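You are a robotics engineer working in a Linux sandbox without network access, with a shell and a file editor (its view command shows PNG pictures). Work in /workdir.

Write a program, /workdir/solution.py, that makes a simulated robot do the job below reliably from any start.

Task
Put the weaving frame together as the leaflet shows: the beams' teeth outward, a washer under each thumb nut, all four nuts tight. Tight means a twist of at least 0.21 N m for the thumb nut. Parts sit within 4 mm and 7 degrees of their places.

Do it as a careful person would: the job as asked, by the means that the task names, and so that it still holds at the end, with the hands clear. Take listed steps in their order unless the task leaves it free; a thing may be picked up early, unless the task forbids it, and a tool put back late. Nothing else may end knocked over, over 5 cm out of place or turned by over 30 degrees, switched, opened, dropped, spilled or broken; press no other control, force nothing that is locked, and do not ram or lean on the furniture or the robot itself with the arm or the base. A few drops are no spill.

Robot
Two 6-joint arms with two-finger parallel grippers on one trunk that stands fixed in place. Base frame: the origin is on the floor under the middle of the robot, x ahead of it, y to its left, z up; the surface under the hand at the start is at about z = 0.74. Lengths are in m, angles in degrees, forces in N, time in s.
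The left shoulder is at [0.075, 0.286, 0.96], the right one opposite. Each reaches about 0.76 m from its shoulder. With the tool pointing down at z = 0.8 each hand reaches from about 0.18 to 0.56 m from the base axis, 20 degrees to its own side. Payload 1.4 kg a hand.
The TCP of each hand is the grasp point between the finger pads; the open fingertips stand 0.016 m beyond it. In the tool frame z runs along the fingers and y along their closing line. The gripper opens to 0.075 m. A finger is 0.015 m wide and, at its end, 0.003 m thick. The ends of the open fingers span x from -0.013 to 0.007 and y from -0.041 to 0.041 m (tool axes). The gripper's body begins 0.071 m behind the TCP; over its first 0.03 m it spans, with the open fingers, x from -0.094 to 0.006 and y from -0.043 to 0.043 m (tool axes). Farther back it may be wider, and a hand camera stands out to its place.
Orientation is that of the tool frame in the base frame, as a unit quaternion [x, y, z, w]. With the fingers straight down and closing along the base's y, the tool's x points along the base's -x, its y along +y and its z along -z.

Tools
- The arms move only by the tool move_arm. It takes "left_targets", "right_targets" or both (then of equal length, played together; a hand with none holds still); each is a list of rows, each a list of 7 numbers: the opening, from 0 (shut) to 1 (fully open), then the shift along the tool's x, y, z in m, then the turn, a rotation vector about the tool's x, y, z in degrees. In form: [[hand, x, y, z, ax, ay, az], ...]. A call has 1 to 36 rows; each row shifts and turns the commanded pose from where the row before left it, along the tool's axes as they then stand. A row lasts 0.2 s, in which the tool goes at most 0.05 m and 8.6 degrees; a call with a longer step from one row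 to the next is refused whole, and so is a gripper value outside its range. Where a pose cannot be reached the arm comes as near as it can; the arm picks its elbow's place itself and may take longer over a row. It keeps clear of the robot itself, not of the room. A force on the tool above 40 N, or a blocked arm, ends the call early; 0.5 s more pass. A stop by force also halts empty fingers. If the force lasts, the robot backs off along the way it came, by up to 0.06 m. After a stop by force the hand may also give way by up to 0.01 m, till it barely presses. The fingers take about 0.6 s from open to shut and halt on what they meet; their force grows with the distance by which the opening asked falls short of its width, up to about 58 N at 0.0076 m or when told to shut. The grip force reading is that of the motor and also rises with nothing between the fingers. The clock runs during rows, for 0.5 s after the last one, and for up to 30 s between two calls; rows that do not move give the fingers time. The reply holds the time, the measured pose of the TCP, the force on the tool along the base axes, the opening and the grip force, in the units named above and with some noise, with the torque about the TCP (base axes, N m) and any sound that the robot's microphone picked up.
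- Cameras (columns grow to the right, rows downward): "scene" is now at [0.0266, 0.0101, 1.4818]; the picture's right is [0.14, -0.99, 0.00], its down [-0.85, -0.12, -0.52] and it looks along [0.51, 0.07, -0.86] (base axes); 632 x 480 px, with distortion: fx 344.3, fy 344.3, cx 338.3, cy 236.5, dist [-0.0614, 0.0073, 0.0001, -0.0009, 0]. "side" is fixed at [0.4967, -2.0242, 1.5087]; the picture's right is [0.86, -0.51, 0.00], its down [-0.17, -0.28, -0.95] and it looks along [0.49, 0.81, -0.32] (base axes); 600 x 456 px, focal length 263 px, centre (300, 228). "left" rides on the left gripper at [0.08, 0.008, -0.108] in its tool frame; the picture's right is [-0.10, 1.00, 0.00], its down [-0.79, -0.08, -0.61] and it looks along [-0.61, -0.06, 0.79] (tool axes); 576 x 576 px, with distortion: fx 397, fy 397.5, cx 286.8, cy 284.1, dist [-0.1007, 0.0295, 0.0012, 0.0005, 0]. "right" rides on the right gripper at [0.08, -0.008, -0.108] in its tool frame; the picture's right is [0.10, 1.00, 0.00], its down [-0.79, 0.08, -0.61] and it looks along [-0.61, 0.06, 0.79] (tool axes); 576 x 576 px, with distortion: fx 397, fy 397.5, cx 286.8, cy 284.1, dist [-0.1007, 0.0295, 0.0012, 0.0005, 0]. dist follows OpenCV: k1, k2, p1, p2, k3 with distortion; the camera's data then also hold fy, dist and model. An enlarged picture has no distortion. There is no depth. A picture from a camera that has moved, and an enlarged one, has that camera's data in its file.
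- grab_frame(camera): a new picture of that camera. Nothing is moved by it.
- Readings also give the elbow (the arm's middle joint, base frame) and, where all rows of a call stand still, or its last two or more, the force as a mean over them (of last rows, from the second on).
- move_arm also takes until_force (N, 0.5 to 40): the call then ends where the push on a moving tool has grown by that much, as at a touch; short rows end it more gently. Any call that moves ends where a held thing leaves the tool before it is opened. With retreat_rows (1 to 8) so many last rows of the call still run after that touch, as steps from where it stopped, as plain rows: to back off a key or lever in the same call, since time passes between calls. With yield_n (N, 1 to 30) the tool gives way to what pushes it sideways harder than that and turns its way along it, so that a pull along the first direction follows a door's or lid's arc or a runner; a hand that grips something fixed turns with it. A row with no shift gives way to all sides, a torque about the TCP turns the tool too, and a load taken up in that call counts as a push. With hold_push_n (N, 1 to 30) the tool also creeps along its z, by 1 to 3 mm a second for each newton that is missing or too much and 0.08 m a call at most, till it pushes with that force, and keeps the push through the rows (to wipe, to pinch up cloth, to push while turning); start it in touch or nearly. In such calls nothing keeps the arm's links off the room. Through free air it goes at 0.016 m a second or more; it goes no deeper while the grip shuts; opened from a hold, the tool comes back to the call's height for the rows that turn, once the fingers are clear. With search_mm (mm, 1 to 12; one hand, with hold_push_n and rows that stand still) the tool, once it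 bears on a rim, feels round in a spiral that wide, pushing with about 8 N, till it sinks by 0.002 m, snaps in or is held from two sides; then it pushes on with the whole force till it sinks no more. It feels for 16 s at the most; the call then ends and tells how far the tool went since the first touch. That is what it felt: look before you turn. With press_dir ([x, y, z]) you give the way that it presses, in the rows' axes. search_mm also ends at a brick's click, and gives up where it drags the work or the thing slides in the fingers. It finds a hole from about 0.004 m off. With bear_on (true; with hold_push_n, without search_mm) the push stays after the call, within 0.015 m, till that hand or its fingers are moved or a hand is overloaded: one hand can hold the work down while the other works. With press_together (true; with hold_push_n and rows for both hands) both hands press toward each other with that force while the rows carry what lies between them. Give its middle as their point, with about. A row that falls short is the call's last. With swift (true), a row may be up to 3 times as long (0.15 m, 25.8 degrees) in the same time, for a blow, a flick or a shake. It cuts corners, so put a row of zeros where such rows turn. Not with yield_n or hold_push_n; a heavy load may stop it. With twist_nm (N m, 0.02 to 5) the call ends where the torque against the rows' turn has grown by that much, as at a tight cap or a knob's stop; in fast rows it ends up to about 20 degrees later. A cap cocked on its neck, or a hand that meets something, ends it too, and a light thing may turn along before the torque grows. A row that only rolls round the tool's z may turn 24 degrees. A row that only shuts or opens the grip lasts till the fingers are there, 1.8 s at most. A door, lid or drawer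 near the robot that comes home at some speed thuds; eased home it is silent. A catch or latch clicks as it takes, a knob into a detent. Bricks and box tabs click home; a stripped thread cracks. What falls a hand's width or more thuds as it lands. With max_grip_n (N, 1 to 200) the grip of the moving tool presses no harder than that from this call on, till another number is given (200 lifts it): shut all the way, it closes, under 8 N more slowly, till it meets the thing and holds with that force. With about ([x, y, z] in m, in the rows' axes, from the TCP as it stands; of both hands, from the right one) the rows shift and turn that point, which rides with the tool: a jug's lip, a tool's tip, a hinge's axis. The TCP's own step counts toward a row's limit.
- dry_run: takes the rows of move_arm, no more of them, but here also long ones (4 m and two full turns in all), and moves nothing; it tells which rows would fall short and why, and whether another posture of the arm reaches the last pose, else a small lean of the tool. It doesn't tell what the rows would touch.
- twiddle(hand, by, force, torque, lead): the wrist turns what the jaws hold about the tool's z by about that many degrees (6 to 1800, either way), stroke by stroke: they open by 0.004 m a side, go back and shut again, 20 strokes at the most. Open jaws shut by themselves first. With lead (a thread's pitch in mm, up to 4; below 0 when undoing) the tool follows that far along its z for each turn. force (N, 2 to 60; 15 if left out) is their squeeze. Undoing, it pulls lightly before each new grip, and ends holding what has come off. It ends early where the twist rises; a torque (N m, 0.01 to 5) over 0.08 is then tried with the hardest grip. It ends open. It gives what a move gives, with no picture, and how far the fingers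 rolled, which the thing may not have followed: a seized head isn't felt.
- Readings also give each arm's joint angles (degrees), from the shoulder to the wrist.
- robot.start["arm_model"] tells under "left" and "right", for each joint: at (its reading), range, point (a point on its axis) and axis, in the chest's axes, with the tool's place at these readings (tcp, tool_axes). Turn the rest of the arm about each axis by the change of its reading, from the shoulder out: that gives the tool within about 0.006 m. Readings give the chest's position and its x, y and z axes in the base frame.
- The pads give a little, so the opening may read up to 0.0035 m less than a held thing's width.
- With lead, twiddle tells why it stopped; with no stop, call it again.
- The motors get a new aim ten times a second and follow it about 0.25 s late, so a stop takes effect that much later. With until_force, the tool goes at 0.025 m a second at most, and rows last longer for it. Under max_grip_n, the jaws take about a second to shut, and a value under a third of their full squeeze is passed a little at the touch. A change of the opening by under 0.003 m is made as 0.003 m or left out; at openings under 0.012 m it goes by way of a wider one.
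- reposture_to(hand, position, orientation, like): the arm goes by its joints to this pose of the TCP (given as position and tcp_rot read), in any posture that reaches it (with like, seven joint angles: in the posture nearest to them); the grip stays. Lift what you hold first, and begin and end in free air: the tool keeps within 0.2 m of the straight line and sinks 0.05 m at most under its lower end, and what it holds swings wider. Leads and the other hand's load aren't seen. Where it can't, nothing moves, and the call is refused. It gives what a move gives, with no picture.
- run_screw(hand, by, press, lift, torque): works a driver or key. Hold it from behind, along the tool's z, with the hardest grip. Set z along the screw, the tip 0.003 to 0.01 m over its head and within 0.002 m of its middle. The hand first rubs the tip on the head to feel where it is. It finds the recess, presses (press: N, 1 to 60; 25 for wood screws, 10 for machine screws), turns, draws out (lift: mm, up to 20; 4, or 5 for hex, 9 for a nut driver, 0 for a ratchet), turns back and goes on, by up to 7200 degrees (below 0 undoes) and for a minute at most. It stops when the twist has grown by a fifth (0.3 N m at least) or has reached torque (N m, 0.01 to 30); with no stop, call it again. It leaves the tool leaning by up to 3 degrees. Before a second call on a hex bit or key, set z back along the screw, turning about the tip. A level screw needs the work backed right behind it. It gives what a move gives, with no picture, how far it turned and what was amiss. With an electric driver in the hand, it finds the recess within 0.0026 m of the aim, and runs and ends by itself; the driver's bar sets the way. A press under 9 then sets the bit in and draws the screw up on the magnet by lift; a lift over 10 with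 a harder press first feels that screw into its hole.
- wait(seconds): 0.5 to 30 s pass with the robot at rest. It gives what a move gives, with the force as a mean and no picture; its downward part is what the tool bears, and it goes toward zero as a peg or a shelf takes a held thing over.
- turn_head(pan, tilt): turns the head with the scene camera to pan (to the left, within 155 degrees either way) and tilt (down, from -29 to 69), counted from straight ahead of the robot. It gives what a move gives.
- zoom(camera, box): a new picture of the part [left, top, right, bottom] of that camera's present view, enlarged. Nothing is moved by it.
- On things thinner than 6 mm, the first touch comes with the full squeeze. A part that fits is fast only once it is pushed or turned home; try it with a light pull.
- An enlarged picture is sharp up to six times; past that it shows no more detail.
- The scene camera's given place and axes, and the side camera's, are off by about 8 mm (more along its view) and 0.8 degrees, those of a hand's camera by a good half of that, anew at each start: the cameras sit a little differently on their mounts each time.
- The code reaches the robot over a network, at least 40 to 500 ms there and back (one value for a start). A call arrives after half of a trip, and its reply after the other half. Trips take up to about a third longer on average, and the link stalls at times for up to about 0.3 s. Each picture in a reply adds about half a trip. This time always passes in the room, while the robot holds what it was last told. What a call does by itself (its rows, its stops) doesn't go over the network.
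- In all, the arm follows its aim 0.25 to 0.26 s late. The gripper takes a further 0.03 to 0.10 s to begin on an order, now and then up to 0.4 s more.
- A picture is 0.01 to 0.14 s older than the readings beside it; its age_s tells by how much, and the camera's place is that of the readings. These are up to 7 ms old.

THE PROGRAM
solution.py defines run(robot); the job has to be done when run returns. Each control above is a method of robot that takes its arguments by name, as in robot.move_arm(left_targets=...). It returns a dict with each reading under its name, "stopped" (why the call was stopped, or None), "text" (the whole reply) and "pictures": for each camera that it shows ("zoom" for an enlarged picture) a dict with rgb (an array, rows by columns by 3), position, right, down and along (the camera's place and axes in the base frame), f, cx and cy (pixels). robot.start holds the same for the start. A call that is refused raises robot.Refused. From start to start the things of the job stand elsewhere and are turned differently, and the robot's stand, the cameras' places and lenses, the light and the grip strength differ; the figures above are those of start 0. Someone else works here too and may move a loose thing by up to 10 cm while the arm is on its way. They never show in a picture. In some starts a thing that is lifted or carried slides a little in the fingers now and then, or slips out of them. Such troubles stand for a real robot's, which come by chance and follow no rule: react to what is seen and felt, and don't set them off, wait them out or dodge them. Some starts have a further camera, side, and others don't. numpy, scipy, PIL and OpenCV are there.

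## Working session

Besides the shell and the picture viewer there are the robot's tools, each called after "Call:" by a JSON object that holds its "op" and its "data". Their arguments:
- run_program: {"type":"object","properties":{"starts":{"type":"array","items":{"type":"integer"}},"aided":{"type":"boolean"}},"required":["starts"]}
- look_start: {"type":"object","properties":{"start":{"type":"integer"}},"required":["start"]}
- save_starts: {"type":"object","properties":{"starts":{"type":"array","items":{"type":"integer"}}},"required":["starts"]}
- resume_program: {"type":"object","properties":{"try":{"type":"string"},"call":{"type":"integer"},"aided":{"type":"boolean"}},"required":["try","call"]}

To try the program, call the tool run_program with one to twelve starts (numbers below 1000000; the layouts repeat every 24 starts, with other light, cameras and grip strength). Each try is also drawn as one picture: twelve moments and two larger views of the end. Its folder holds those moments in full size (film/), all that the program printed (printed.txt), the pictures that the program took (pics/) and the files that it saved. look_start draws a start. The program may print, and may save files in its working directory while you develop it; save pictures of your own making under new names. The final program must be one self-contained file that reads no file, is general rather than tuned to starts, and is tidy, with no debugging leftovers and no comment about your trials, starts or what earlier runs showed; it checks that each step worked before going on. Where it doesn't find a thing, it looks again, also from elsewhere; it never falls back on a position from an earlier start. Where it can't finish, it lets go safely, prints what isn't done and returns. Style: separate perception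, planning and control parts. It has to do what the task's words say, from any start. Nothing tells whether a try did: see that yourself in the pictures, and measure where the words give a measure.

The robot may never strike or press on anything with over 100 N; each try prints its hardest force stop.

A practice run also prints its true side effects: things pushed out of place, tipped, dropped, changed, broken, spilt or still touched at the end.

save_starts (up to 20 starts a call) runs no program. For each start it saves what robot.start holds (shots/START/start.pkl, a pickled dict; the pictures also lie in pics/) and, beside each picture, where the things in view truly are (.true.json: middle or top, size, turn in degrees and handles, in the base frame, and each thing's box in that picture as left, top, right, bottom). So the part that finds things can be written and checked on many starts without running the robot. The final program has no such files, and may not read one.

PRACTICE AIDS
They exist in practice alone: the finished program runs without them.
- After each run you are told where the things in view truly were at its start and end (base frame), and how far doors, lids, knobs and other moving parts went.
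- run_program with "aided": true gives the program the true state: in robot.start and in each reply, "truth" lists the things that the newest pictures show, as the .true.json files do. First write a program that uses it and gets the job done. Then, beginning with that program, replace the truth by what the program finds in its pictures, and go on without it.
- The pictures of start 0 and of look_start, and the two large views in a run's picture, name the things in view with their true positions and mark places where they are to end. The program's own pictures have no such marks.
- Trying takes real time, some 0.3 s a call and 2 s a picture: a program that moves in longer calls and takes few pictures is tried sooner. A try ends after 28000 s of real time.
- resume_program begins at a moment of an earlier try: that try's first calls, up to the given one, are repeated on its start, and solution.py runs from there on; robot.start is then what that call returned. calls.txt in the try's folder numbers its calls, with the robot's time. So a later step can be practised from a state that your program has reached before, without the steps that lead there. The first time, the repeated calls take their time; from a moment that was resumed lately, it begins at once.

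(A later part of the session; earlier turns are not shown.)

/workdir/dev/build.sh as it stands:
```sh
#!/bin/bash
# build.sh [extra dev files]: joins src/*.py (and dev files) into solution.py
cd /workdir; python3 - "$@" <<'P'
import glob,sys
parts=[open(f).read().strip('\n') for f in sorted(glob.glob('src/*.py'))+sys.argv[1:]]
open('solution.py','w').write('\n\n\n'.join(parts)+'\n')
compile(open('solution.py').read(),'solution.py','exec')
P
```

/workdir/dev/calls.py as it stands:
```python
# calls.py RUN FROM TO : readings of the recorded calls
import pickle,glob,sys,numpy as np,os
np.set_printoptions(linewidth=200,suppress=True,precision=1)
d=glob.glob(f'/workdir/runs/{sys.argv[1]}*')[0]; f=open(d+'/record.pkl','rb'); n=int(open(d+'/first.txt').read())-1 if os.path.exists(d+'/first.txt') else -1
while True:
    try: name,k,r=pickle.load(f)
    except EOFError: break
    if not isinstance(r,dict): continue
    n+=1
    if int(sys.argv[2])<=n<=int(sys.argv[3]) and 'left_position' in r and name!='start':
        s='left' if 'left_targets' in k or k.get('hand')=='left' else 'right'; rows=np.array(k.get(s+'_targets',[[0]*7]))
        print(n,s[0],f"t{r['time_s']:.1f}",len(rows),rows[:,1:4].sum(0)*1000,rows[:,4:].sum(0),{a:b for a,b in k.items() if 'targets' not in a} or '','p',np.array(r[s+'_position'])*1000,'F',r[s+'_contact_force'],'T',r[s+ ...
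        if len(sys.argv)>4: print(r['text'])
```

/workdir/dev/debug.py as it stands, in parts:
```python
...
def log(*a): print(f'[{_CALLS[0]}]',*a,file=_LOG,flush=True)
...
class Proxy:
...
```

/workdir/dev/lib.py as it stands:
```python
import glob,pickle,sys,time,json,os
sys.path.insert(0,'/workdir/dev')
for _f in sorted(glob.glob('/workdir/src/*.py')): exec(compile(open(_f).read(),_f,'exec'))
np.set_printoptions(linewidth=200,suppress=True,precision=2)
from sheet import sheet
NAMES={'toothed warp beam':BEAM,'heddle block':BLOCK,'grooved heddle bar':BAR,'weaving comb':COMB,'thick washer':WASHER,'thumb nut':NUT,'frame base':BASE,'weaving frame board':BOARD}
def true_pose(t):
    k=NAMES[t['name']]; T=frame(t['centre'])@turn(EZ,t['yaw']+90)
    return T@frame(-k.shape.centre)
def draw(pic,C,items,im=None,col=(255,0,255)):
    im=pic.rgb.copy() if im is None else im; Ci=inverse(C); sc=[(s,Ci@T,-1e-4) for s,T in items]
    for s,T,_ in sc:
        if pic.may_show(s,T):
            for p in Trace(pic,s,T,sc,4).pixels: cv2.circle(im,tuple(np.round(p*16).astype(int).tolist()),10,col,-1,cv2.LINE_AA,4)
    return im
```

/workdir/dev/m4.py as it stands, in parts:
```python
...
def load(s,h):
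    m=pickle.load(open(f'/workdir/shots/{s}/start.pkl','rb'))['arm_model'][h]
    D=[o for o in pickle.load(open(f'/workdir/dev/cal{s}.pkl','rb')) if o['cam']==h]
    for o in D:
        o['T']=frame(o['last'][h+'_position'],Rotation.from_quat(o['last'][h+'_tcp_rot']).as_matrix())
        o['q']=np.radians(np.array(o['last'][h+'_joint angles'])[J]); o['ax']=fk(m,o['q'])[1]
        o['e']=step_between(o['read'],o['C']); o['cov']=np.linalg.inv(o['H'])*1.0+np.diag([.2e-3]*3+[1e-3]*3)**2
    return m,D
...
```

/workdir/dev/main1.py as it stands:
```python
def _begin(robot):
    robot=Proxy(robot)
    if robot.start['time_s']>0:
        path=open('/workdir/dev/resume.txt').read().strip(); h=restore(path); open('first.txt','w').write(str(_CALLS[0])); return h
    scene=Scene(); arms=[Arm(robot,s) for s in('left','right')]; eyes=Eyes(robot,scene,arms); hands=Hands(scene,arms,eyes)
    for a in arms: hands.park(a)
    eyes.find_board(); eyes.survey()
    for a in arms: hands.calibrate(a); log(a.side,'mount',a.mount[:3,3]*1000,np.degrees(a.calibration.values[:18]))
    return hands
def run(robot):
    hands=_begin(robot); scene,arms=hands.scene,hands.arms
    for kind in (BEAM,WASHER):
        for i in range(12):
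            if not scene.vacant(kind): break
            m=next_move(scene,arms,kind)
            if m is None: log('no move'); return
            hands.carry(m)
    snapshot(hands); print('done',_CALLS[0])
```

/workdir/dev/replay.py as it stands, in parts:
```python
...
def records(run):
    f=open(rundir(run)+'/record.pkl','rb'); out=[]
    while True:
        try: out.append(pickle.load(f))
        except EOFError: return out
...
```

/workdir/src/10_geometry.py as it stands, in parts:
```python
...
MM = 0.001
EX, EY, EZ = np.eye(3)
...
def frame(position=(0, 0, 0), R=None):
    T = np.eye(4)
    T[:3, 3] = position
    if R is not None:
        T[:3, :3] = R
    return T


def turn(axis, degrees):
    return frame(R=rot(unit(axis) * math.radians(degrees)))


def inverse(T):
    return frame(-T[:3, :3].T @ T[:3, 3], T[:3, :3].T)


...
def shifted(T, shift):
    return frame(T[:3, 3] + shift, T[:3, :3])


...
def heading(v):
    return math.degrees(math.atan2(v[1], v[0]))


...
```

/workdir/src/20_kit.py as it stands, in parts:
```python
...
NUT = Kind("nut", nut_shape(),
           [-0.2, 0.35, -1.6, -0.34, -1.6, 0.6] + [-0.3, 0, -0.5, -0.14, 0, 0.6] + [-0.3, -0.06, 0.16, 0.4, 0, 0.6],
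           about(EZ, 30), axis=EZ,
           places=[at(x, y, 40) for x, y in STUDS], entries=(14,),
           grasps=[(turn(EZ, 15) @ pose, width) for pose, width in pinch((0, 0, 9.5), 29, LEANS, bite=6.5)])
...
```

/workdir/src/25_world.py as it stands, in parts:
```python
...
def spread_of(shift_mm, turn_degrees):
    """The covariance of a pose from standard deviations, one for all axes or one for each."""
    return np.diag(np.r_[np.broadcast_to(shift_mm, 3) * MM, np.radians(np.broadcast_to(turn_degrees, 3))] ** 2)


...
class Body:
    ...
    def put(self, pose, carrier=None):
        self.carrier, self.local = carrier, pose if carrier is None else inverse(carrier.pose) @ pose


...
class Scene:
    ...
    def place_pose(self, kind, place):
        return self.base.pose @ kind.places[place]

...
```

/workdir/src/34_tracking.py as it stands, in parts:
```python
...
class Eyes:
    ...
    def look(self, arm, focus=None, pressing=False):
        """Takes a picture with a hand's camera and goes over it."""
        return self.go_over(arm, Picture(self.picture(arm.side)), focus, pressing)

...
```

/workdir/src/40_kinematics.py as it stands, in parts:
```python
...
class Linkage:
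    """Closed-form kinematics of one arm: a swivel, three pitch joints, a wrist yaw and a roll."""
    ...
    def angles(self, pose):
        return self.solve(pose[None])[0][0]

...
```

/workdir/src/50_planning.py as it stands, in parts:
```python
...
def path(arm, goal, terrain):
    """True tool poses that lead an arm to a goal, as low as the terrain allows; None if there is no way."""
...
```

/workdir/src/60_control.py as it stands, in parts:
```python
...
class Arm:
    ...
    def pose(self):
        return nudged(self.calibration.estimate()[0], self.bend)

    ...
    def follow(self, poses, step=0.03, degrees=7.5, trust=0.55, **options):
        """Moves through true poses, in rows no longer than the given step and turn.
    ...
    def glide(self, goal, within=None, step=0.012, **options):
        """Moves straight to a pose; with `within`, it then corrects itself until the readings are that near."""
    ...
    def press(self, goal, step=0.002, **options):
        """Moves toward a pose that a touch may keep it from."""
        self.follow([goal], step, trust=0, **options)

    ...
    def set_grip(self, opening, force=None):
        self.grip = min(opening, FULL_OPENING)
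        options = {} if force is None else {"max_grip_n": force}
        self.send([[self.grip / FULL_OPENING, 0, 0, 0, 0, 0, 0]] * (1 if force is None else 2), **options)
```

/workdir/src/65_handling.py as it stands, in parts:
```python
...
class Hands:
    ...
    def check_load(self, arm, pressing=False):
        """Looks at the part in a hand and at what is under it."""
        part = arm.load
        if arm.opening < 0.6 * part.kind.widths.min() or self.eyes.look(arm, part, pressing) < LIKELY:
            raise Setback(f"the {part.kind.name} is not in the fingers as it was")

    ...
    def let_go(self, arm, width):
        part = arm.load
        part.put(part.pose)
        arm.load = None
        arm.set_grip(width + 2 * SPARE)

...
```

```bash
cd /workdir; tail -n +5 runs/020*/log.txt | grep -v '^left\|^chest\|^head\|elbow\|joint' | cut -c1-400
```

```text
[298] r115 0.54/369 t 0.7/0.1 m 1.14 d 0.0/0.1
[300] r116 0.59/801 t 0.3/0.2 m 1.13 d 0.0/0.1 P [-0.7  0.4 34.2] 0.3
[302] r117 0.59/736 t 0.1/0.1 m 1.0 d 0.0/0.1 P [-1.1 -1.9 18.5] 0.4
[304] r118 0.59/729 t 0.7/0.0 m 0.91 d 0.0/0.0 P [ 0.8 -0.9 15.9] 0.1
[306] r119 0.59/732 t 0.3/0.0 m 0.91 d 0.0/0.0 P [ 0.4 -0.2 16.4] 0.2
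[308] r120 0.61/691 t 0.3/0.1 m 1.08 d 0.0/0.1 P [ 0.2  0.3 10.9] 0.2
[309] STOP twiddle the twist at the wrist rose to the torque asked for
[309] time_s: 524.2
right_position: [0.4447, -0.0334, 0.8201]
right_tcp_rot: [-0.016, 1.0, 0.008, 0.011]
right_contact_force: [-1.4, -0.5, 0.5]
right_mean force: [-1.48, -1.12, -0.14]
right_wrist_torque: [0.0, 0.0, -0.05]
right_opening: 0.075
right_grip_force: 0.0
fingers rolled: 74.0
strokes: 4
stopped: the twist at the wrist rose to the torque asked for
[310] r121 0.47/676 t 0.7/0.1 m 0.53 d 0.0/0.0
[310] nut [ -70.3 -110.    50.2] 13.788050164439703
[311] STOP twiddle the twist at the wrist rose to the torque asked for
[311] time_s: 541.4
right_position: [0.4452, -0.0351, 0.8187]
right_tcp_rot: [0.214, 0.977, 0.005, 0.015]
right_contact_force: [-2.4, -1.5, -1.0]
right_mean force: [-2.64, -1.23, -0.2]
right_wrist_torque: [0.0, 0.0, -0.03]
right_opening: 0.0454
right_grip_force: 0.1
fingers rolled: 26.0
strokes: 2
stopped: the twist at the wrist rose to the torque asked for
[312] r122 0.45/770 t 0.8/0.2 m 0.1 d 0.0/0.0
[312] nut [ -70.8 -109.5   50.2] 13.788050164439703
[313] STOP twiddle the twist at the wrist rose to the torque asked for
[313] time_s: 576.8
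right_position: [0.4449, -0.0343, 0.8219]
right_tcp_rot: [0.265, 0.964, 0.004, 0.013]
right_contact_force: [0.6, -0.7, -0.1]
right_mean force: [-0.79, -0.36, 0.15]
right_wrist_torque: [0.02, 0.0, -0.05]
right_opening: 0.0687
right_grip_force: 0.0
fingers rolled: 81.0
strokes: 3
stopped: the twist at the wrist rose to the torque asked for
[314] r123 0.48/699 t 0.5/0.0 m 0.17 d 0.0/0.0
[314] nut [ -71.2 -109.3   50.2] 13.788050164439703
```

```bash
cd /workdir; cat > dev/x3.py <<'E'
def run(robot):
    hands=_begin(robot); scene,arms,eyes=hands.scene,hands.arms,hands.eyes; robot=eyes.robot
    arm=arms[1]; part=arm.load; base=scene.base
    def hh(): return (inverse(base.pose)@part.pose)[2,3]-.04
    def say(t): r=robot.last if 'right_position' in robot.last else say.r; say.r=r; log(t,'h %.1f'%(hh()*1000),'base',base.pose[:2,3]*1000,'%.1f'%heading(base.pose[:3,0]),r['right_contact_force'],r['right_wrist_torque'],r['right_opening'])
    for h in (7,4,2):
        arm.press(shifted(arm.pose,EZ*(h*MM-hh())),.001); say('press'); hands.check_load(arm,True); say('seen')
    mid=arm.pose; h=hh()
    axis=lambda: scene.place_pose(NUT,3)[:3,3]
    rel=inverse(frame(part.pose[:3,3]))@arm.pose
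    def tool(a,h): return frame(axis()+EZ*h)@turn(EZ,-a)@rel
    a0=0
    for k in range(16):
        a=a0
        while a<45:
            arm.follow([tool(a+d,h-.001) for d in (7.5,15,22.5,30)],trust=0); a+=30; r=robot.last; log('  T',a,r['right_contact_force'],r['right_wrist_torque'])
        hands.check_load(arm,True); say(f'stroke {k}'); h=hh()
        if abs(heading(base.pose[:3,0]))>6: break
        hands.let_go(arm,.029); part.level=False; part.put(part.pose,base); part.place=3
        a0=-60; arm.follow([tool(x,h) for x in np.linspace(a,a0,16)]); eyes.look(arm,part); say('back'); h=hh(); arm.glide(tool(a0,h),.001)
        arm.set_grip(0,45); part.put(part.pose,arm); arm.load=part; part.place=None; part.spread=spread_of(.5,2)
E
echo /workdir/runs/020_start0/snap0308.pkl > dev/resume.txt; dev/build.sh dev/debug.py dev/main1.py dev/x3.py
```

```text
(no output)
```

Call:
{"op": "resume_program", "data": {"try": "runs/020_start0", "call": 308}}

```text
start 0: the program ran to its end; ended at 804 s after 257 calls; force stops 0; side effects: lap nut3 is still touched; picture: runs/021_start0/film.png
truly, at the start (base frame, m): toothed warp beam middle [0.51, 0.27, 0.767], turned -90.0 degrees; heddle block middle [0.571, -0.125, 0.768], turned 12.0 degrees; toothed warp beam middle [0.51, 0.34, 0.767], turned -90.0 degrees; heddle block middle [0.408, -0.283, 0.772], turned -116.0 degrees; grooved heddle bar middle [0.574, 0.486, 0.76], turned 134.0 degrees; weaving comb middle [0.62, -0.29, 0.789], turned -90.0 degrees; thick washer middle [0.544, -0.13, 0.759], turned -89.0 degrees; thick washer middle [0.545, -0.185, 0.759], turned -90.0 degrees; thick washer middle [0.545, -0.24, 0.759], turned -90.0 degrees; thick washer middle [0.545, -0.295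, 0.759], turned -90.0 degrees; thumb nut middle [0.382, -0.163, 0.756], turned -147.0 degrees; thumb nut middle [0.368, -0.107, 0.756], turned -162.0 degrees; thumb nut middle [0.495, -0.203, 0.756], turned -163.0 degrees; thumb nut middle [0.38, -0.226, 0.756], turned -12.0 degrees; frame base middle [0.52, 0.07, 0.776], turned -90.0 degrees; weaving frame board middle [0.51, 0.07, 0.754], turned -90.0 degrees
truly, at the end (base frame, m): toothed warp beam middle [0.524, -0.044, 0.777], turned -89.0 degrees; heddle block middle [0.468, -0.123, 0.772], turned -90.0 degrees; toothed warp beam middle [0.522, 0.185, 0.777], turned 90.0 degrees; heddle block middle [0.408, -0.283, 0.772], turned -116.0 degrees; grooved heddle bar middle [0.574, 0.486, 0.76], turned 134.0 degrees; weaving comb middle [0.62, -0.29, 0.789], turned -90.0 degrees; thick washer middle [0.597, 0.181, 0.787], turned -144.0 degrees; thick washer middle [0.449, -0.04, 0.787], turned -45.0 degrees; thick washer middle [0.447, 0.18, 0.787], turned 22.0 degrees; thumb nut middle [0.382, -0.163, 0.756], turned -147.0 degrees; thumb nut middle [0.368, -0.107, 0.756], turned -162.0 degrees; thumb nut middle [0.495, -0.203, 0.756], turned -163.0 degrees; thumb nut middle [0.449, -0.04, 0.797], turned 116.0 degrees; weaving frame board middle [0.51, 0.07, 0.754], turned -90.0 degrees; frame base middle [0.523, 0.071, 0.776], turned -90.0 degrees; leaflet middle [0.76, 0.043, 0.888], turned -87.0 degrees
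```

```bash
cd /workdir; dev/L +1 | grep -v ' r1[0-9][0-9] ' | cut -c1-110 | head -70
```

```text
[309] press h 7.8 base [509.6 60.7] -1.3 [-2.3, -2.1, -0.3] [0.04, 0.0, 0.01] 0.0279
[310] seen h 8.0 base [509.5 60.7] -1.3 [-2.3, -2.1, -0.3] [0.04, 0.0, 0.01] 0.0279
[311] press h 5.3 base [509.5 60.7] -1.3 [-2.7, -2.2, 0.0] [0.03, -0.07, 0.02] 0.0274
[312] seen h 6.1 base [509.6 60.7] -1.3 [-2.7, -2.2, 0.0] [0.03, -0.07, 0.02] 0.0274
[313] press h 5.6 base [509.6 60.7] -1.3 [3.2, 0.8, 5.5] [-0.11, 0.03, 0.03] 0.0273
[314] seen h 6.2 base [509.6 60.7] -1.3 [3.2, 0.8, 5.5] [-0.11, 0.03, 0.03] 0.0273
[315] T 30 [3.8, 2.9, 2.2] [-0.13, 0.23, 0.09]
[316] T 60 [2.2, 1.0, 1.8] [-0.13, -0.06, 0.01]
[317] stroke 0 h 6.6 base [509.7 60.7] -1.3 [3.2, 0.8, 5.5] [-0.11, 0.03, 0.03] 0.0273
[320] back h 5.8 base [509.8 60.8] -1.3 [3.2, 0.8, 5.5] [-0.11, 0.03, 0.03] 0.0273
[328] T -30 [-2.9, -2.3, 0.1] [0.0, 0.0, 0.05]
[329] T 0 [2.9, 2.5, 2.3] [-0.07, -0.04, 0.06]
[330] T 30 [1.3, 0.9, 3.3] [-0.05, -0.13, 0.02]
[331] T 60 [1.2, 0.5, 0.5] [-0.01, -0.05, 0.03]
[332] stroke 1 h 5.9 base [509.8 60.8] -1.3 [3.2, 0.8, 5.5] [-0.11, 0.03, 0.03] 0.0273
[335] back h 5.5 base [509.9 60.8] -1.3 [3.2, 0.8, 5.5] [-0.11, 0.03, 0.03] 0.0273
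[344] T -30 [-4.9, -2.3, 0.8] [0.16, -0.17, 0.02]
[345] T 0 [3.7, 3.7, 1.7] [-0.1, -0.06, 0.08]
[346] T 30 [2.7, 0.5, 1.4] [0.01, -0.33, 0.05]
[347] T 60 [-3.1, -0.3, -0.7] [-0.05, -0.08, 0.02]
[348] stroke 2 h 5.5 base [509.9 60.8] -1.3 [3.2, 0.8, 5.5] [-0.11, 0.03, 0.03] 0.0273
[351] back h 5.2 base [509.9 60.9] -1.3 [3.2, 0.8, 5.5] [-0.11, 0.03, 0.03] 0.0273
[360] T -30 [-2.2, -1.7, 0.3] [0.11, -0.14, 0.03]
[361] T 0 [-0.6, 0.2, 1.1] [0.03, 0.12, 0.04]
[362] T 30 [4.1, 1.8, 0.4] [-0.15, 0.0, 0.04]
[363] T 60 [1.5, 1.4, 1.4] [-0.14, -0.05, 0.04]
[364] stroke 3 h 5.2 base [509.9 60.8] -1.4 [3.2, 0.8, 5.5] [-0.11, 0.03, 0.03] 0.0273
[367] back h 4.9 base [509.9 61.] -1.4 [3.2, 0.8, 5.5] [-0.11, 0.03, 0.03] 0.0273
[376] T -30 [3.9, 0.9, 6.4] [-0.04, -0.01, 0.1]
[377] T 0 [3.5, 1.4, 4.8] [0.07, -0.14, 0.05]
[378] T 30 [-4.1, -2.9, 1.4] [0.13, -0.26, -0.05]
[379] T 60 [-1.4, -0.8, 3.3] [0.05, -0.24, 0.03]
[380] stroke 4 h 5.2 base [509.9 61.] -1.4 [3.2, 0.8, 5.5] [-0.11, 0.03, 0.03] 0.0273
[383] back h 4.7 base [510. 61.2] -1.4 [3.2, 0.8, 5.5] [-0.11, 0.03, 0.03] 0.0273
[392] T -30 [-4.3, -3.4, -0.1] [0.29, -0.16, 0.04]
[393] T 0 [2.4, 2.0, 3.1] [-0.12, -0.03, 0.08]
[394] T 30 [2.5, 0.4, 2.6] [-0.05, 0.0, 0.03]
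[395] T 60 [1.6, 0.9, 1.9] [-0.12, -0.08, 0.02]
[396] stroke 5 h 5.0 base [510. 61.2] -1.5 [3.2, 0.8, 5.5] [-0.11, 0.03, 0.03] 0.0273
[399] back h 4.5 base [510. 61.3] -1.5 [3.2, 0.8, 5.5] [-0.11, 0.03, 0.03] 0.0273
[408] T -30 [-3.8, -2.2, -0.4] [0.07, -0.07, 0.03]
[409] T 0 [1.6, 1.7, 0.5] [0.18, -0.26, 0.04]
[410] T 30 [-3.1, -2.0, 0.6] [0.09, -0.05, 0.06]
[411] T 60 [2.6, 2.4, -0.5] [-0.12, 0.06, 0.04]
[412] stroke 6 h 4.2 base [510.1 61.2] -1.5 [3.2, 0.8, 5.5] [-0.11, 0.03, 0.03] 0.0273
[415] back h 4.1 base [510.1 61.2] -1.5 [3.2, 0.8, 5.5] [-0.11, 0.03, 0.03] 0.0273
[424] T -30 [3.4, 0.4, 4.6] [-0.03, -0.08, 0.05]
[425] T 0 [2.2, 1.1, 6.0] [-0.08, -0.07, 0.04]
[426] T 30 [-2.3, -2.4, 3.6] [0.06, 0.09, 0.03]
[427] T 60 [0.8, -0.1, 4.6] [0.05, -0.23, 0.06]
[428] stroke 7 h 4.4 base [510.1 61.3] -1.5 [3.2, 0.8, 5.5] [-0.11, 0.03, 0.03] 0.0273
[431] back h 4.0 base [510.2 61.4] -1.5 [3.2, 0.8, 5.5] [-0.11, 0.03, 0.03] 0.0273
[440] T -30 [4.5, 4.1, 0.8] [-0.25, 0.2, 0.06]
[441] T 0 [2.3, 1.1, 3.0] [-0.02, -0.07, 0.04]
[442] T 30 [0.6, 0.0, 3.7] [-0.09, -0.03, 0.06]
[443] T 60 [2.2, 0.9, 2.0] [-0.02, 0.0, 0.05]
[444] stroke 8 h 4.2 base [510.3 61.4] -1.5 [3.2, 0.8, 5.5] [-0.11, 0.03, 0.03] 0.0273
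[447] back h 3.7 base [510.4 61.5] -1.5 [3.2, 0.8, 5.5] [-0.11, 0.03, 0.03] 0.0273
[455] T -30 [4.6, 3.0, 1.8] [0.05, 0.04, 0.07]
[456] T 0 [-2.8, -1.7, 1.3] [-0.07, 0.3, 0.02]
[457] T 30 [4.5, 2.2, -0.2] [-0.11, 0.18, 0.08]
[458] T 60 [2.0, 1.3, 0.0] [-0.12, 0.08, 0.06]
[459] stroke 9 h 3.9 base [510.4 61.4] -1.5 [3.2, 0.8, 5.5] [-0.11, 0.03, 0.03] 0.0273
[462] back h 3.4 base [510.5 61.5] -1.5 [3.2, 0.8, 5.5] [-0.11, 0.03, 0.03] 0.0273
[471] T -30 [3.7, 1.4, 1.5] [0.01, -0.03, 0.04]
[472] T 0 [1.0, 2.6, 1.0] [0.25, -0.2, 0.03]
[473] T 30 [5.5, 2.9, -0.3] [-0.05, 0.24, 0.01]
[474] T 60 [2.6, 2.5, 0.2] [-0.1, 0.04, 0.08]
[475] stroke 10 h 3.1 base [510.5 61.3] -1.5 [3.2, 0.8, 5.5] [-0.11, 0.03, 0.03] 0.0273
[478] back h 3.0 base [510.6 61.4] -1.5 [3.2, 0.8, 5.5] [-0.11, 0.03, 0.03] 0.0273
```

```bash
cd /workdir; dev/L +1 | grep back | tail -5 | cut -c1-50; python3 - <<'E'
import re,numpy as np,sys; sys.path.insert(0,'dev')
L=open('runs/021_start0/log.txt').read()
h=[float(x) for x in re.findall(r'back h (\S+)',L)]; print(np.polyfit(np.arange(len(h))/3,h,1))
T=[eval(x) for x in re.findall(r'T -?\d+ \[[^]]*\] (\[[^]]*\])',L)]; T=np.array(T); print(T[:,2].mean(),T[:,2].std(),T[-12:,2])
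E
python3 dev/calls.py 021 549 565 | sed 's/  */ /g' | cut -c1-150
```

```text
[494] back h 2.4 base [510.7 61.2] -1.4 [3.2, 0.8,
[509] back h 2.0 base [510.9 61.] -1.2 [3.2, 0.8, 
[525] back h 1.6 base [511.3 60.8] -1.1 [3.2, 0.8,
[541] back h 1.4 base [511.5 60.8] -1.0 [3.2, 0.8,
[557] back h 1.0 base [511.7 60.8] -1.0 [3.2, 0.8,
[-0.95735294  5.96838235]
0.04241935483870968 0.026861982000647714 [ 0.08  0.06  0.    0.04  0.05  0.07  0.03 -0.02  0.06  0.04  0.04  0.03]
549 r t782.1 2 [0. 0. 0.] [0. 0. 0.] {'max_grip_n': 45} p [444.8 -34.9 811.1] F [-1.7, -1.0, 0.1] T [0.03, -0.02, 0.04] o 0.0274 39.3 
550 r t783.7 5 [-0.4 0.5 0.4] [ 0. 0. 30.2] p [445.1 -34. 811.1] F [1.5, 1.1, 3.2] T [0.22, -0.16, 0.06] o 0.0271 37.9 
551 r t785.3 5 [-0.1 1.3 -0.4] [ 0.1 -0. 30. ] p [446.2 -32.7 811.4] F [2.0, 0.5, 2.5] T [0.15, -0.28, 0.04] o 0.0271 37.9 
552 r t787.1 6 [ 1.6 1.1 -0.5] [ 0. 0.1 29.8] p [446.2 -29.7 812.2] F [3.0, 1.7, 2.4] T [-0.14, -0.09, 0.04] o 0.0271 37.5 
553 r t788.5 7 [ 0.2 1.2 -0.5] [ 0.1 0.1 30. ] p [447.4 -29.8 812.1] F [1.5, 1.3, 0.5] T [-0.08, -0.05, 0.03] o 0.0271 37.1 
555 r t789.8 1 [0. 0. 0.] [0. 0. 0.] p [446.6 -30.2 811.1] F [1.1, 1.9, -0.4] T [-0.02, 0.01, 0.01] o 0.0391 0.1 
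556 r t796.6 31 [-0.3 -3.9 1.4] [ -0.2 -0.3 -120.1] p [444.6 -34.5 809.3] F [2.3, 1.3, 0.5] T [-0.05, -0.04, -0.01] o 0.0391 0.1 
558 r t798.0 2 [-0.7 -1.2 -1.7] [-0.1 -0.1 8.4] p [445.3 -34.7 810. ] F [-2.3, -1.8, 0.6] T [0.01, -0.02, 0.02] o 0.0391 0.0 
559 r t798.8 1 [ 0. -0.2 -0.8] [-0. -0.1 3.9] p [446.2 -35.3 811.7] F [-0.1, 0.7, -0.5] T [-0.03, 0.0, 0.03] o 0.0391 0.0 
560 r t799.6 1 [0.3 0.1 0.1] [-0. -0. 1.2] p [445.5 -35. 811.1] F [5.5, 3.5, -1.1] T [0.02, 0.03, 0.05] o 0.0391 0.1 
561 r t800.5 1 [ 0.1 -0.1 -0.2] [-0. 0.1 0.7] p [445.9 -34.5 813.1] F [-4.0, -3.2, 0.0] T [-0.01, -0.03, 0.07] o 0.0391 0.1 
562 r t801.2 1 [ 0.2 -0.2 0.6] [0. 0. 0.5] p [446.2 -34.6 811.8] F [-4.0, -2.3, 0.5] T [-0.01, -0.02, -0.01] o 0.0391 0.1 
563 r t802.1 1 [ 0.3 -0.1 0.1] [0. 0. 0.3] p [445.3 -35.4 810.3] F [2.6, 1.8, -0.2] T [0.01, 0.01, 0.02] o 0.0391 0.1 
564 r t802.9 1 [ 0.2 0.2 -0.4] [0.1 0. 0.2] p [445.9 -34.2 812.9] F [-0.9, -0.2, 0.3] T [0.02, 0.01, 0.02] o 0.0391 0.0 
565 r t804.3 2 [0. 0. 0.] [0. 0. 0.] {'max_grip_n': 45} p [445.8 -34.7 812.2] F [3.3, 1.7, 1.6] T [0.03, 0.06, -0.02] o 0.0286 40.3 
```

```bash
cd /workdir; cat > /tmp/a.py <<'E'
exec(open('/workdir/dev/replay.py').read())
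rec=records('021'); st=pickle.load(open('/workdir/shots/0/start.pkl','rb')); L=Linkage(st['arm_model']['right'],np.array(st['chest position'],float)); print(L.limits.T, st['arm_model']['right']['range'])
for n in range(549,560):
    r=rec[n-308][2]
    if 'right_position' in r: T=frame(r['right_position'],Rotation.from_quat(r['right_tcp_rot']).as_matrix()); print(n,round(heading(-T[:3,0]),1),r['right_joint angles'],L.angles(T),[l for l in r['text'].split('\n') if not l.startswith(('left','right','chest','head','time'))])
E
python3 /tmp/a.py
```

```text
[[-140.  -88.    2.  -88.  -88. -118.]
 [ 140.  118.  175.   88.   88.  118.]] [[-148.0, 173.0], [-88.0, 118.0], [0.0, 0.0], [2.0, 175.0], [-88.0, 88.0], [2.0, 178.0], [-118.0, 118.0]]
549 17.4 [33.0, 61.6, 0.0, 49.6, 67.1, 89.8, 15.7] [33.1 61.6 49.7 67.   0.1 15.7] []
550 -12.3 [30.9, 58.7, 0.0, 55.4, 64.6, 89.8, 43.1] [30.9 58.7 55.4 64.6  0.2 43.2] []
551 -42.3 [29.5, 53.5, 0.0, 65.3, 59.9, 89.6, 71.9] [29.5 53.6 65.1 60.   0.3 71.8] []
552 -72.7 [29.6, 48.2, 0.0, 75.1, 55.4, 89.5, 102.3] [ 29.6  48.1  75.3  55.2   0.5 102.4] []
553 -87.3 [29.9, 46.1, 0.0, 79.0, 53.7, 89.3, 117.3] [ 29.9  46.1  79.   53.7   0.7 117.2] []
555 -87.6 [29.9, 45.7, 0.0, 79.8, 52.9, 89.4, 117.5] [ 29.9  45.7  79.9  52.9   0.7 117.5] []
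556 32.0 [34.3, 62.5, 0.0, 48.3, 67.6, 89.7, 2.2] [34.3 62.4 48.6 67.4  0.3  2.3] []
558 24.0 [33.5, 62.4, 0.0, 48.5, 67.5, 89.7, 9.5] [33.5 62.4 48.4 67.5  0.3  9.5] []
559 20.3 [33.1, 62.1, 0.0, 48.5, 67.6, 89.6, 12.8] [33.1 62.1 48.7 67.5  0.3 12.9] []
```

```bash
cd /workdir; cat > dev/x4.py <<'E'
def run(robot):
    robot=Proxy(robot)
    def mv(rows,**k): return robot.move_arm(right_targets=rows,**k)
    def tr():
        t=robot.grab_frame(camera='right')['truth']; b=[x for x in t if x['name']=='frame base'][0]; n=max([x for x in t if x['name']=='thumb nut'],key=lambda x:x['centre'][2]); return f"base {b['yaw']:.1f} nut {n['centre'][2]:.4f} {n['yaw']:.0f}",b['yaw']
    for k in range(6):
        out=[]
        for i in range(9):
            r=mv([[0,0,0,0,0,0,5]]*2); out.append(r['right_wrist_torque'][2])
            if out[-1]>.12:
                s,y=tr(); log('   ',i,out[-1],s,r['right_contact_force'],r['right_opening'],r['right_joint angles'][6])
                if abs(y+90)>12 or out[-1]>.6: return
        log(k,out,tr()[0]); mv([[.55,0,0,0,0,0,0]]); mv([[.55,0,0,0,0,0,-15]]*6); mv([[0,0,0,0,0,0,0]]*2,max_grip_n=200)
E
dev/build.sh dev/debug.py dev/x4.py
```

```text
(no output)
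```

Call:
{"op": "resume_program", "data": {"try": "runs/021_start0", "call": 565, "aided": true}}

```text
start 0: the program ran to its end; ended at 886 s after 78 calls; force stops 0; side effects: lap nut3 is still touched; picture: runs/022_start0/film.png
truly, at the start (base frame, m): toothed warp beam middle [0.51, 0.27, 0.767], turned -90.0 degrees; heddle block middle [0.571, -0.125, 0.768], turned 12.0 degrees; toothed warp beam middle [0.51, 0.34, 0.767], turned -90.0 degrees; heddle block middle [0.408, -0.283, 0.772], turned -116.0 degrees; grooved heddle bar middle [0.574, 0.486, 0.76], turned 134.0 degrees; weaving comb middle [0.62, -0.29, 0.789], turned -90.0 degrees; thick washer middle [0.544, -0.13, 0.759], turned -89.0 degrees; thick washer middle [0.545, -0.185, 0.759], turned -90.0 degrees; thick washer middle [0.545, -0.24, 0.759], turned -90.0 degrees; thick washer middle [0.545, -0.295, 0.759], turned -90.0 degrees; thumb nut middle [0.382, -0.163, 0.756], turned -147.0 degrees; thumb nut middle [0.368, -0.107, 0.756], turned -162.0 degrees; thumb nut middle [0.495, -0.203, 0.756], turned -163.0 degrees; thumb nut middle [0.38, -0.226, 0.756], turned -12.0 degrees; frame base middle [0.52, 0.07, 0.776], turned -90.0 degrees; weaving frame board middle [0.51, 0.07, 0.754], turned -90.0 degrees
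truly, at the end (base frame, m): toothed warp beam middle [0.521, -0.047, 0.777], turned -89.0 degrees; heddle block middle [0.468, -0.123, 0.772], turned -90.0 degrees; toothed warp beam middle [0.521, 0.183, 0.777], turned 90.0 degrees; heddle block middle [0.408, -0.283, 0.772], turned -116.0 degrees; grooved heddle bar middle [0.574, 0.486, 0.76], turned 134.0 degrees; weaving comb middle [0.62, -0.29, 0.789], turned -90.0 degrees; thick washer middle [0.596, 0.179, 0.787], turned -144.0 degrees; thick washer middle [0.446, -0.042, 0.787], turned -45.0 degrees; thick washer middle [0.446, 0.178, 0.787], turned 22.0 degrees; thumb nut middle [0.382, -0.163, 0.756], turned -147.0 degrees; thumb nut middle [0.368, -0.107, 0.756], turned -162.0 degrees; thumb nut middle [0.495, -0.203, 0.756], turned -163.0 degrees; thumb nut middle [0.446, -0.042, 0.796], turned -50.0 degrees; weaving frame board middle [0.51, 0.07, 0.754], turned -90.0 degrees; frame base middle [0.521, 0.068, 0.776], turned -90.0 degrees; leaflet middle [0.76, 0.043, 0.888], turned -87.0 degrees
```

```bash
cd /workdir; dev/L +1
```

```text
[10] 0 [0.06, 0.07, 0.05, -0.01, 0.04, 0.04, 0.03, 0.04, 0.04] base -90.0 nut 0.7970 29
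[23] 1 [0.06, 0.04, 0.06, -0.04, 0.04, 0.04, 0.07, 0.04, 0.01] base -89.0 nut 0.7970 -52
[36] 2 [0.02, 0.05, 0.06, 0.05, 0.01, 0.09, 0.05, 0.08, 0.04] base -90.0 nut 0.7970 -141
[49] 3 [0.04, 0.03, 0.05, 0.08, 0.06, 0.05, 0.03, 0.02, 0.06] base -90.0 nut 0.7960 129
[62] 4 [0.1, 0.07, 0.08, 0.01, 0.02, 0.06, 0.04, 0.02, 0.03] base -90.0 nut 0.7960 39
[75] 5 [0.07, 0.06, 0.04, 0.09, 0.08, 0.07, 0.01, 0.07, 0.08] base -90.0 nut 0.7960 -50
```

Call:
{"op": "resume_program", "data": {"try": "runs/022_start0", "call": 643, "aided": true}}

```text
start 0: the program ran to its end; ended at 890 s after 8 calls; force stops 0; side effects: lap nut3 is still touched; picture: runs/023_start0/film.png
truly, at the start (base frame, m): toothed warp beam middle [0.51, 0.27, 0.767], turned -90.0 degrees; heddle block middle [0.571, -0.125, 0.768], turned 12.0 degrees; toothed warp beam middle [0.51, 0.34, 0.767], turned -90.0 degrees; heddle block middle [0.408, -0.283, 0.772], turned -116.0 degrees; grooved heddle bar middle [0.574, 0.486, 0.76], turned 134.0 degrees; weaving comb middle [0.62, -0.29, 0.789], turned -90.0 degrees; thick washer middle [0.544, -0.13, 0.759], turned -89.0 degrees; thick washer middle [0.545, -0.185, 0.759], turned -90.0 degrees; thick washer middle [0.545, -0.24, 0.759], turned -90.0 degrees; thick washer middle [0.545, -0.295, 0.759], turned -90.0 degrees; thumb nut middle [0.382, -0.163, 0.756], turned -147.0 degrees; thumb nut middle [0.368, -0.107, 0.756], turned -162.0 degrees; thumb nut middle [0.495, -0.203, 0.756], turned -163.0 degrees; thumb nut middle [0.38, -0.226, 0.756], turned -12.0 degrees; frame base middle [0.52, 0.07, 0.776], turned -90.0 degrees; weaving frame board middle [0.51, 0.07, 0.754], turned -90.0 degrees
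truly, at the end (base frame, m): toothed warp beam middle [0.514, -0.071, 0.777], turned -111.0 degrees; heddle block middle [0.468, -0.123, 0.772], turned -90.0 degrees; toothed warp beam middle [0.595, 0.144, 0.777], turned 69.0 degrees; heddle block middle [0.408, -0.283, 0.772], turned -116.0 degrees; grooved heddle bar middle [0.574, 0.486, 0.76], turned 134.0 degrees; weaving comb middle [0.62, -0.29, 0.789], turned -90.0 degrees; thick washer middle [0.663, 0.114, 0.787], turned -165.0 degrees; thick washer middle [0.445, -0.039, 0.787], turned -66.0 degrees; thick washer middle [0.585, -0.093, 0.787], turned -45.0 degrees; thick washer middle [0.523, 0.166, 0.787], turned 1.0 degrees; thumb nut middle [0.382, -0.163, 0.756], turned -147.0 degrees; thumb nut middle [0.368, -0.107, 0.756], turned -162.0 degrees; thumb nut middle [0.495, -0.203, 0.756], turned -163.0 degrees; thumb nut middle [0.445, -0.04, 0.796], turned -88.0 degrees; weaving frame board middle [0.51, 0.07, 0.754], turned -90.0 degrees; frame base middle [0.554, 0.037, 0.776], turned -111.0 degrees
```

```bash
cd /workdir; dev/L +1
```

```text
[2] 0 0.25 base -90.0 nut 0.7960 -58 [4.8, 3.2, 0.5] 0.0271 23.6
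[4] 1 0.32 base -91.0 nut 0.7960 -67 [2.4, 2.3, 0.6] 0.0271 32.1
[6] 2 0.22 base -102.0 nut 0.7960 -78 [3.7, 2.7, 0.2] 0.0271 42.2
[8] 3 0.25 base -111.0 nut 0.7960 -88 [4.5, 4.6, 2.7] 0.0271 51.8
```

```bash
cd /workdir; ls; wc -l src/*.py
```

```text
dev
pics
runs
shots
solution.py
src
start0
    9 src/00_head.py
  192 src/10_geometry.py
  204 src/20_kit.py
  114 src/25_world.py
  315 src/30_vision.py
  197 src/32_finding.py
  238 src/34_tracking.py
  140 src/40_kinematics.py
  208 src/50_planning.py
   83 src/60_control.py
  168 src/65_handling.py
 1868 total
```

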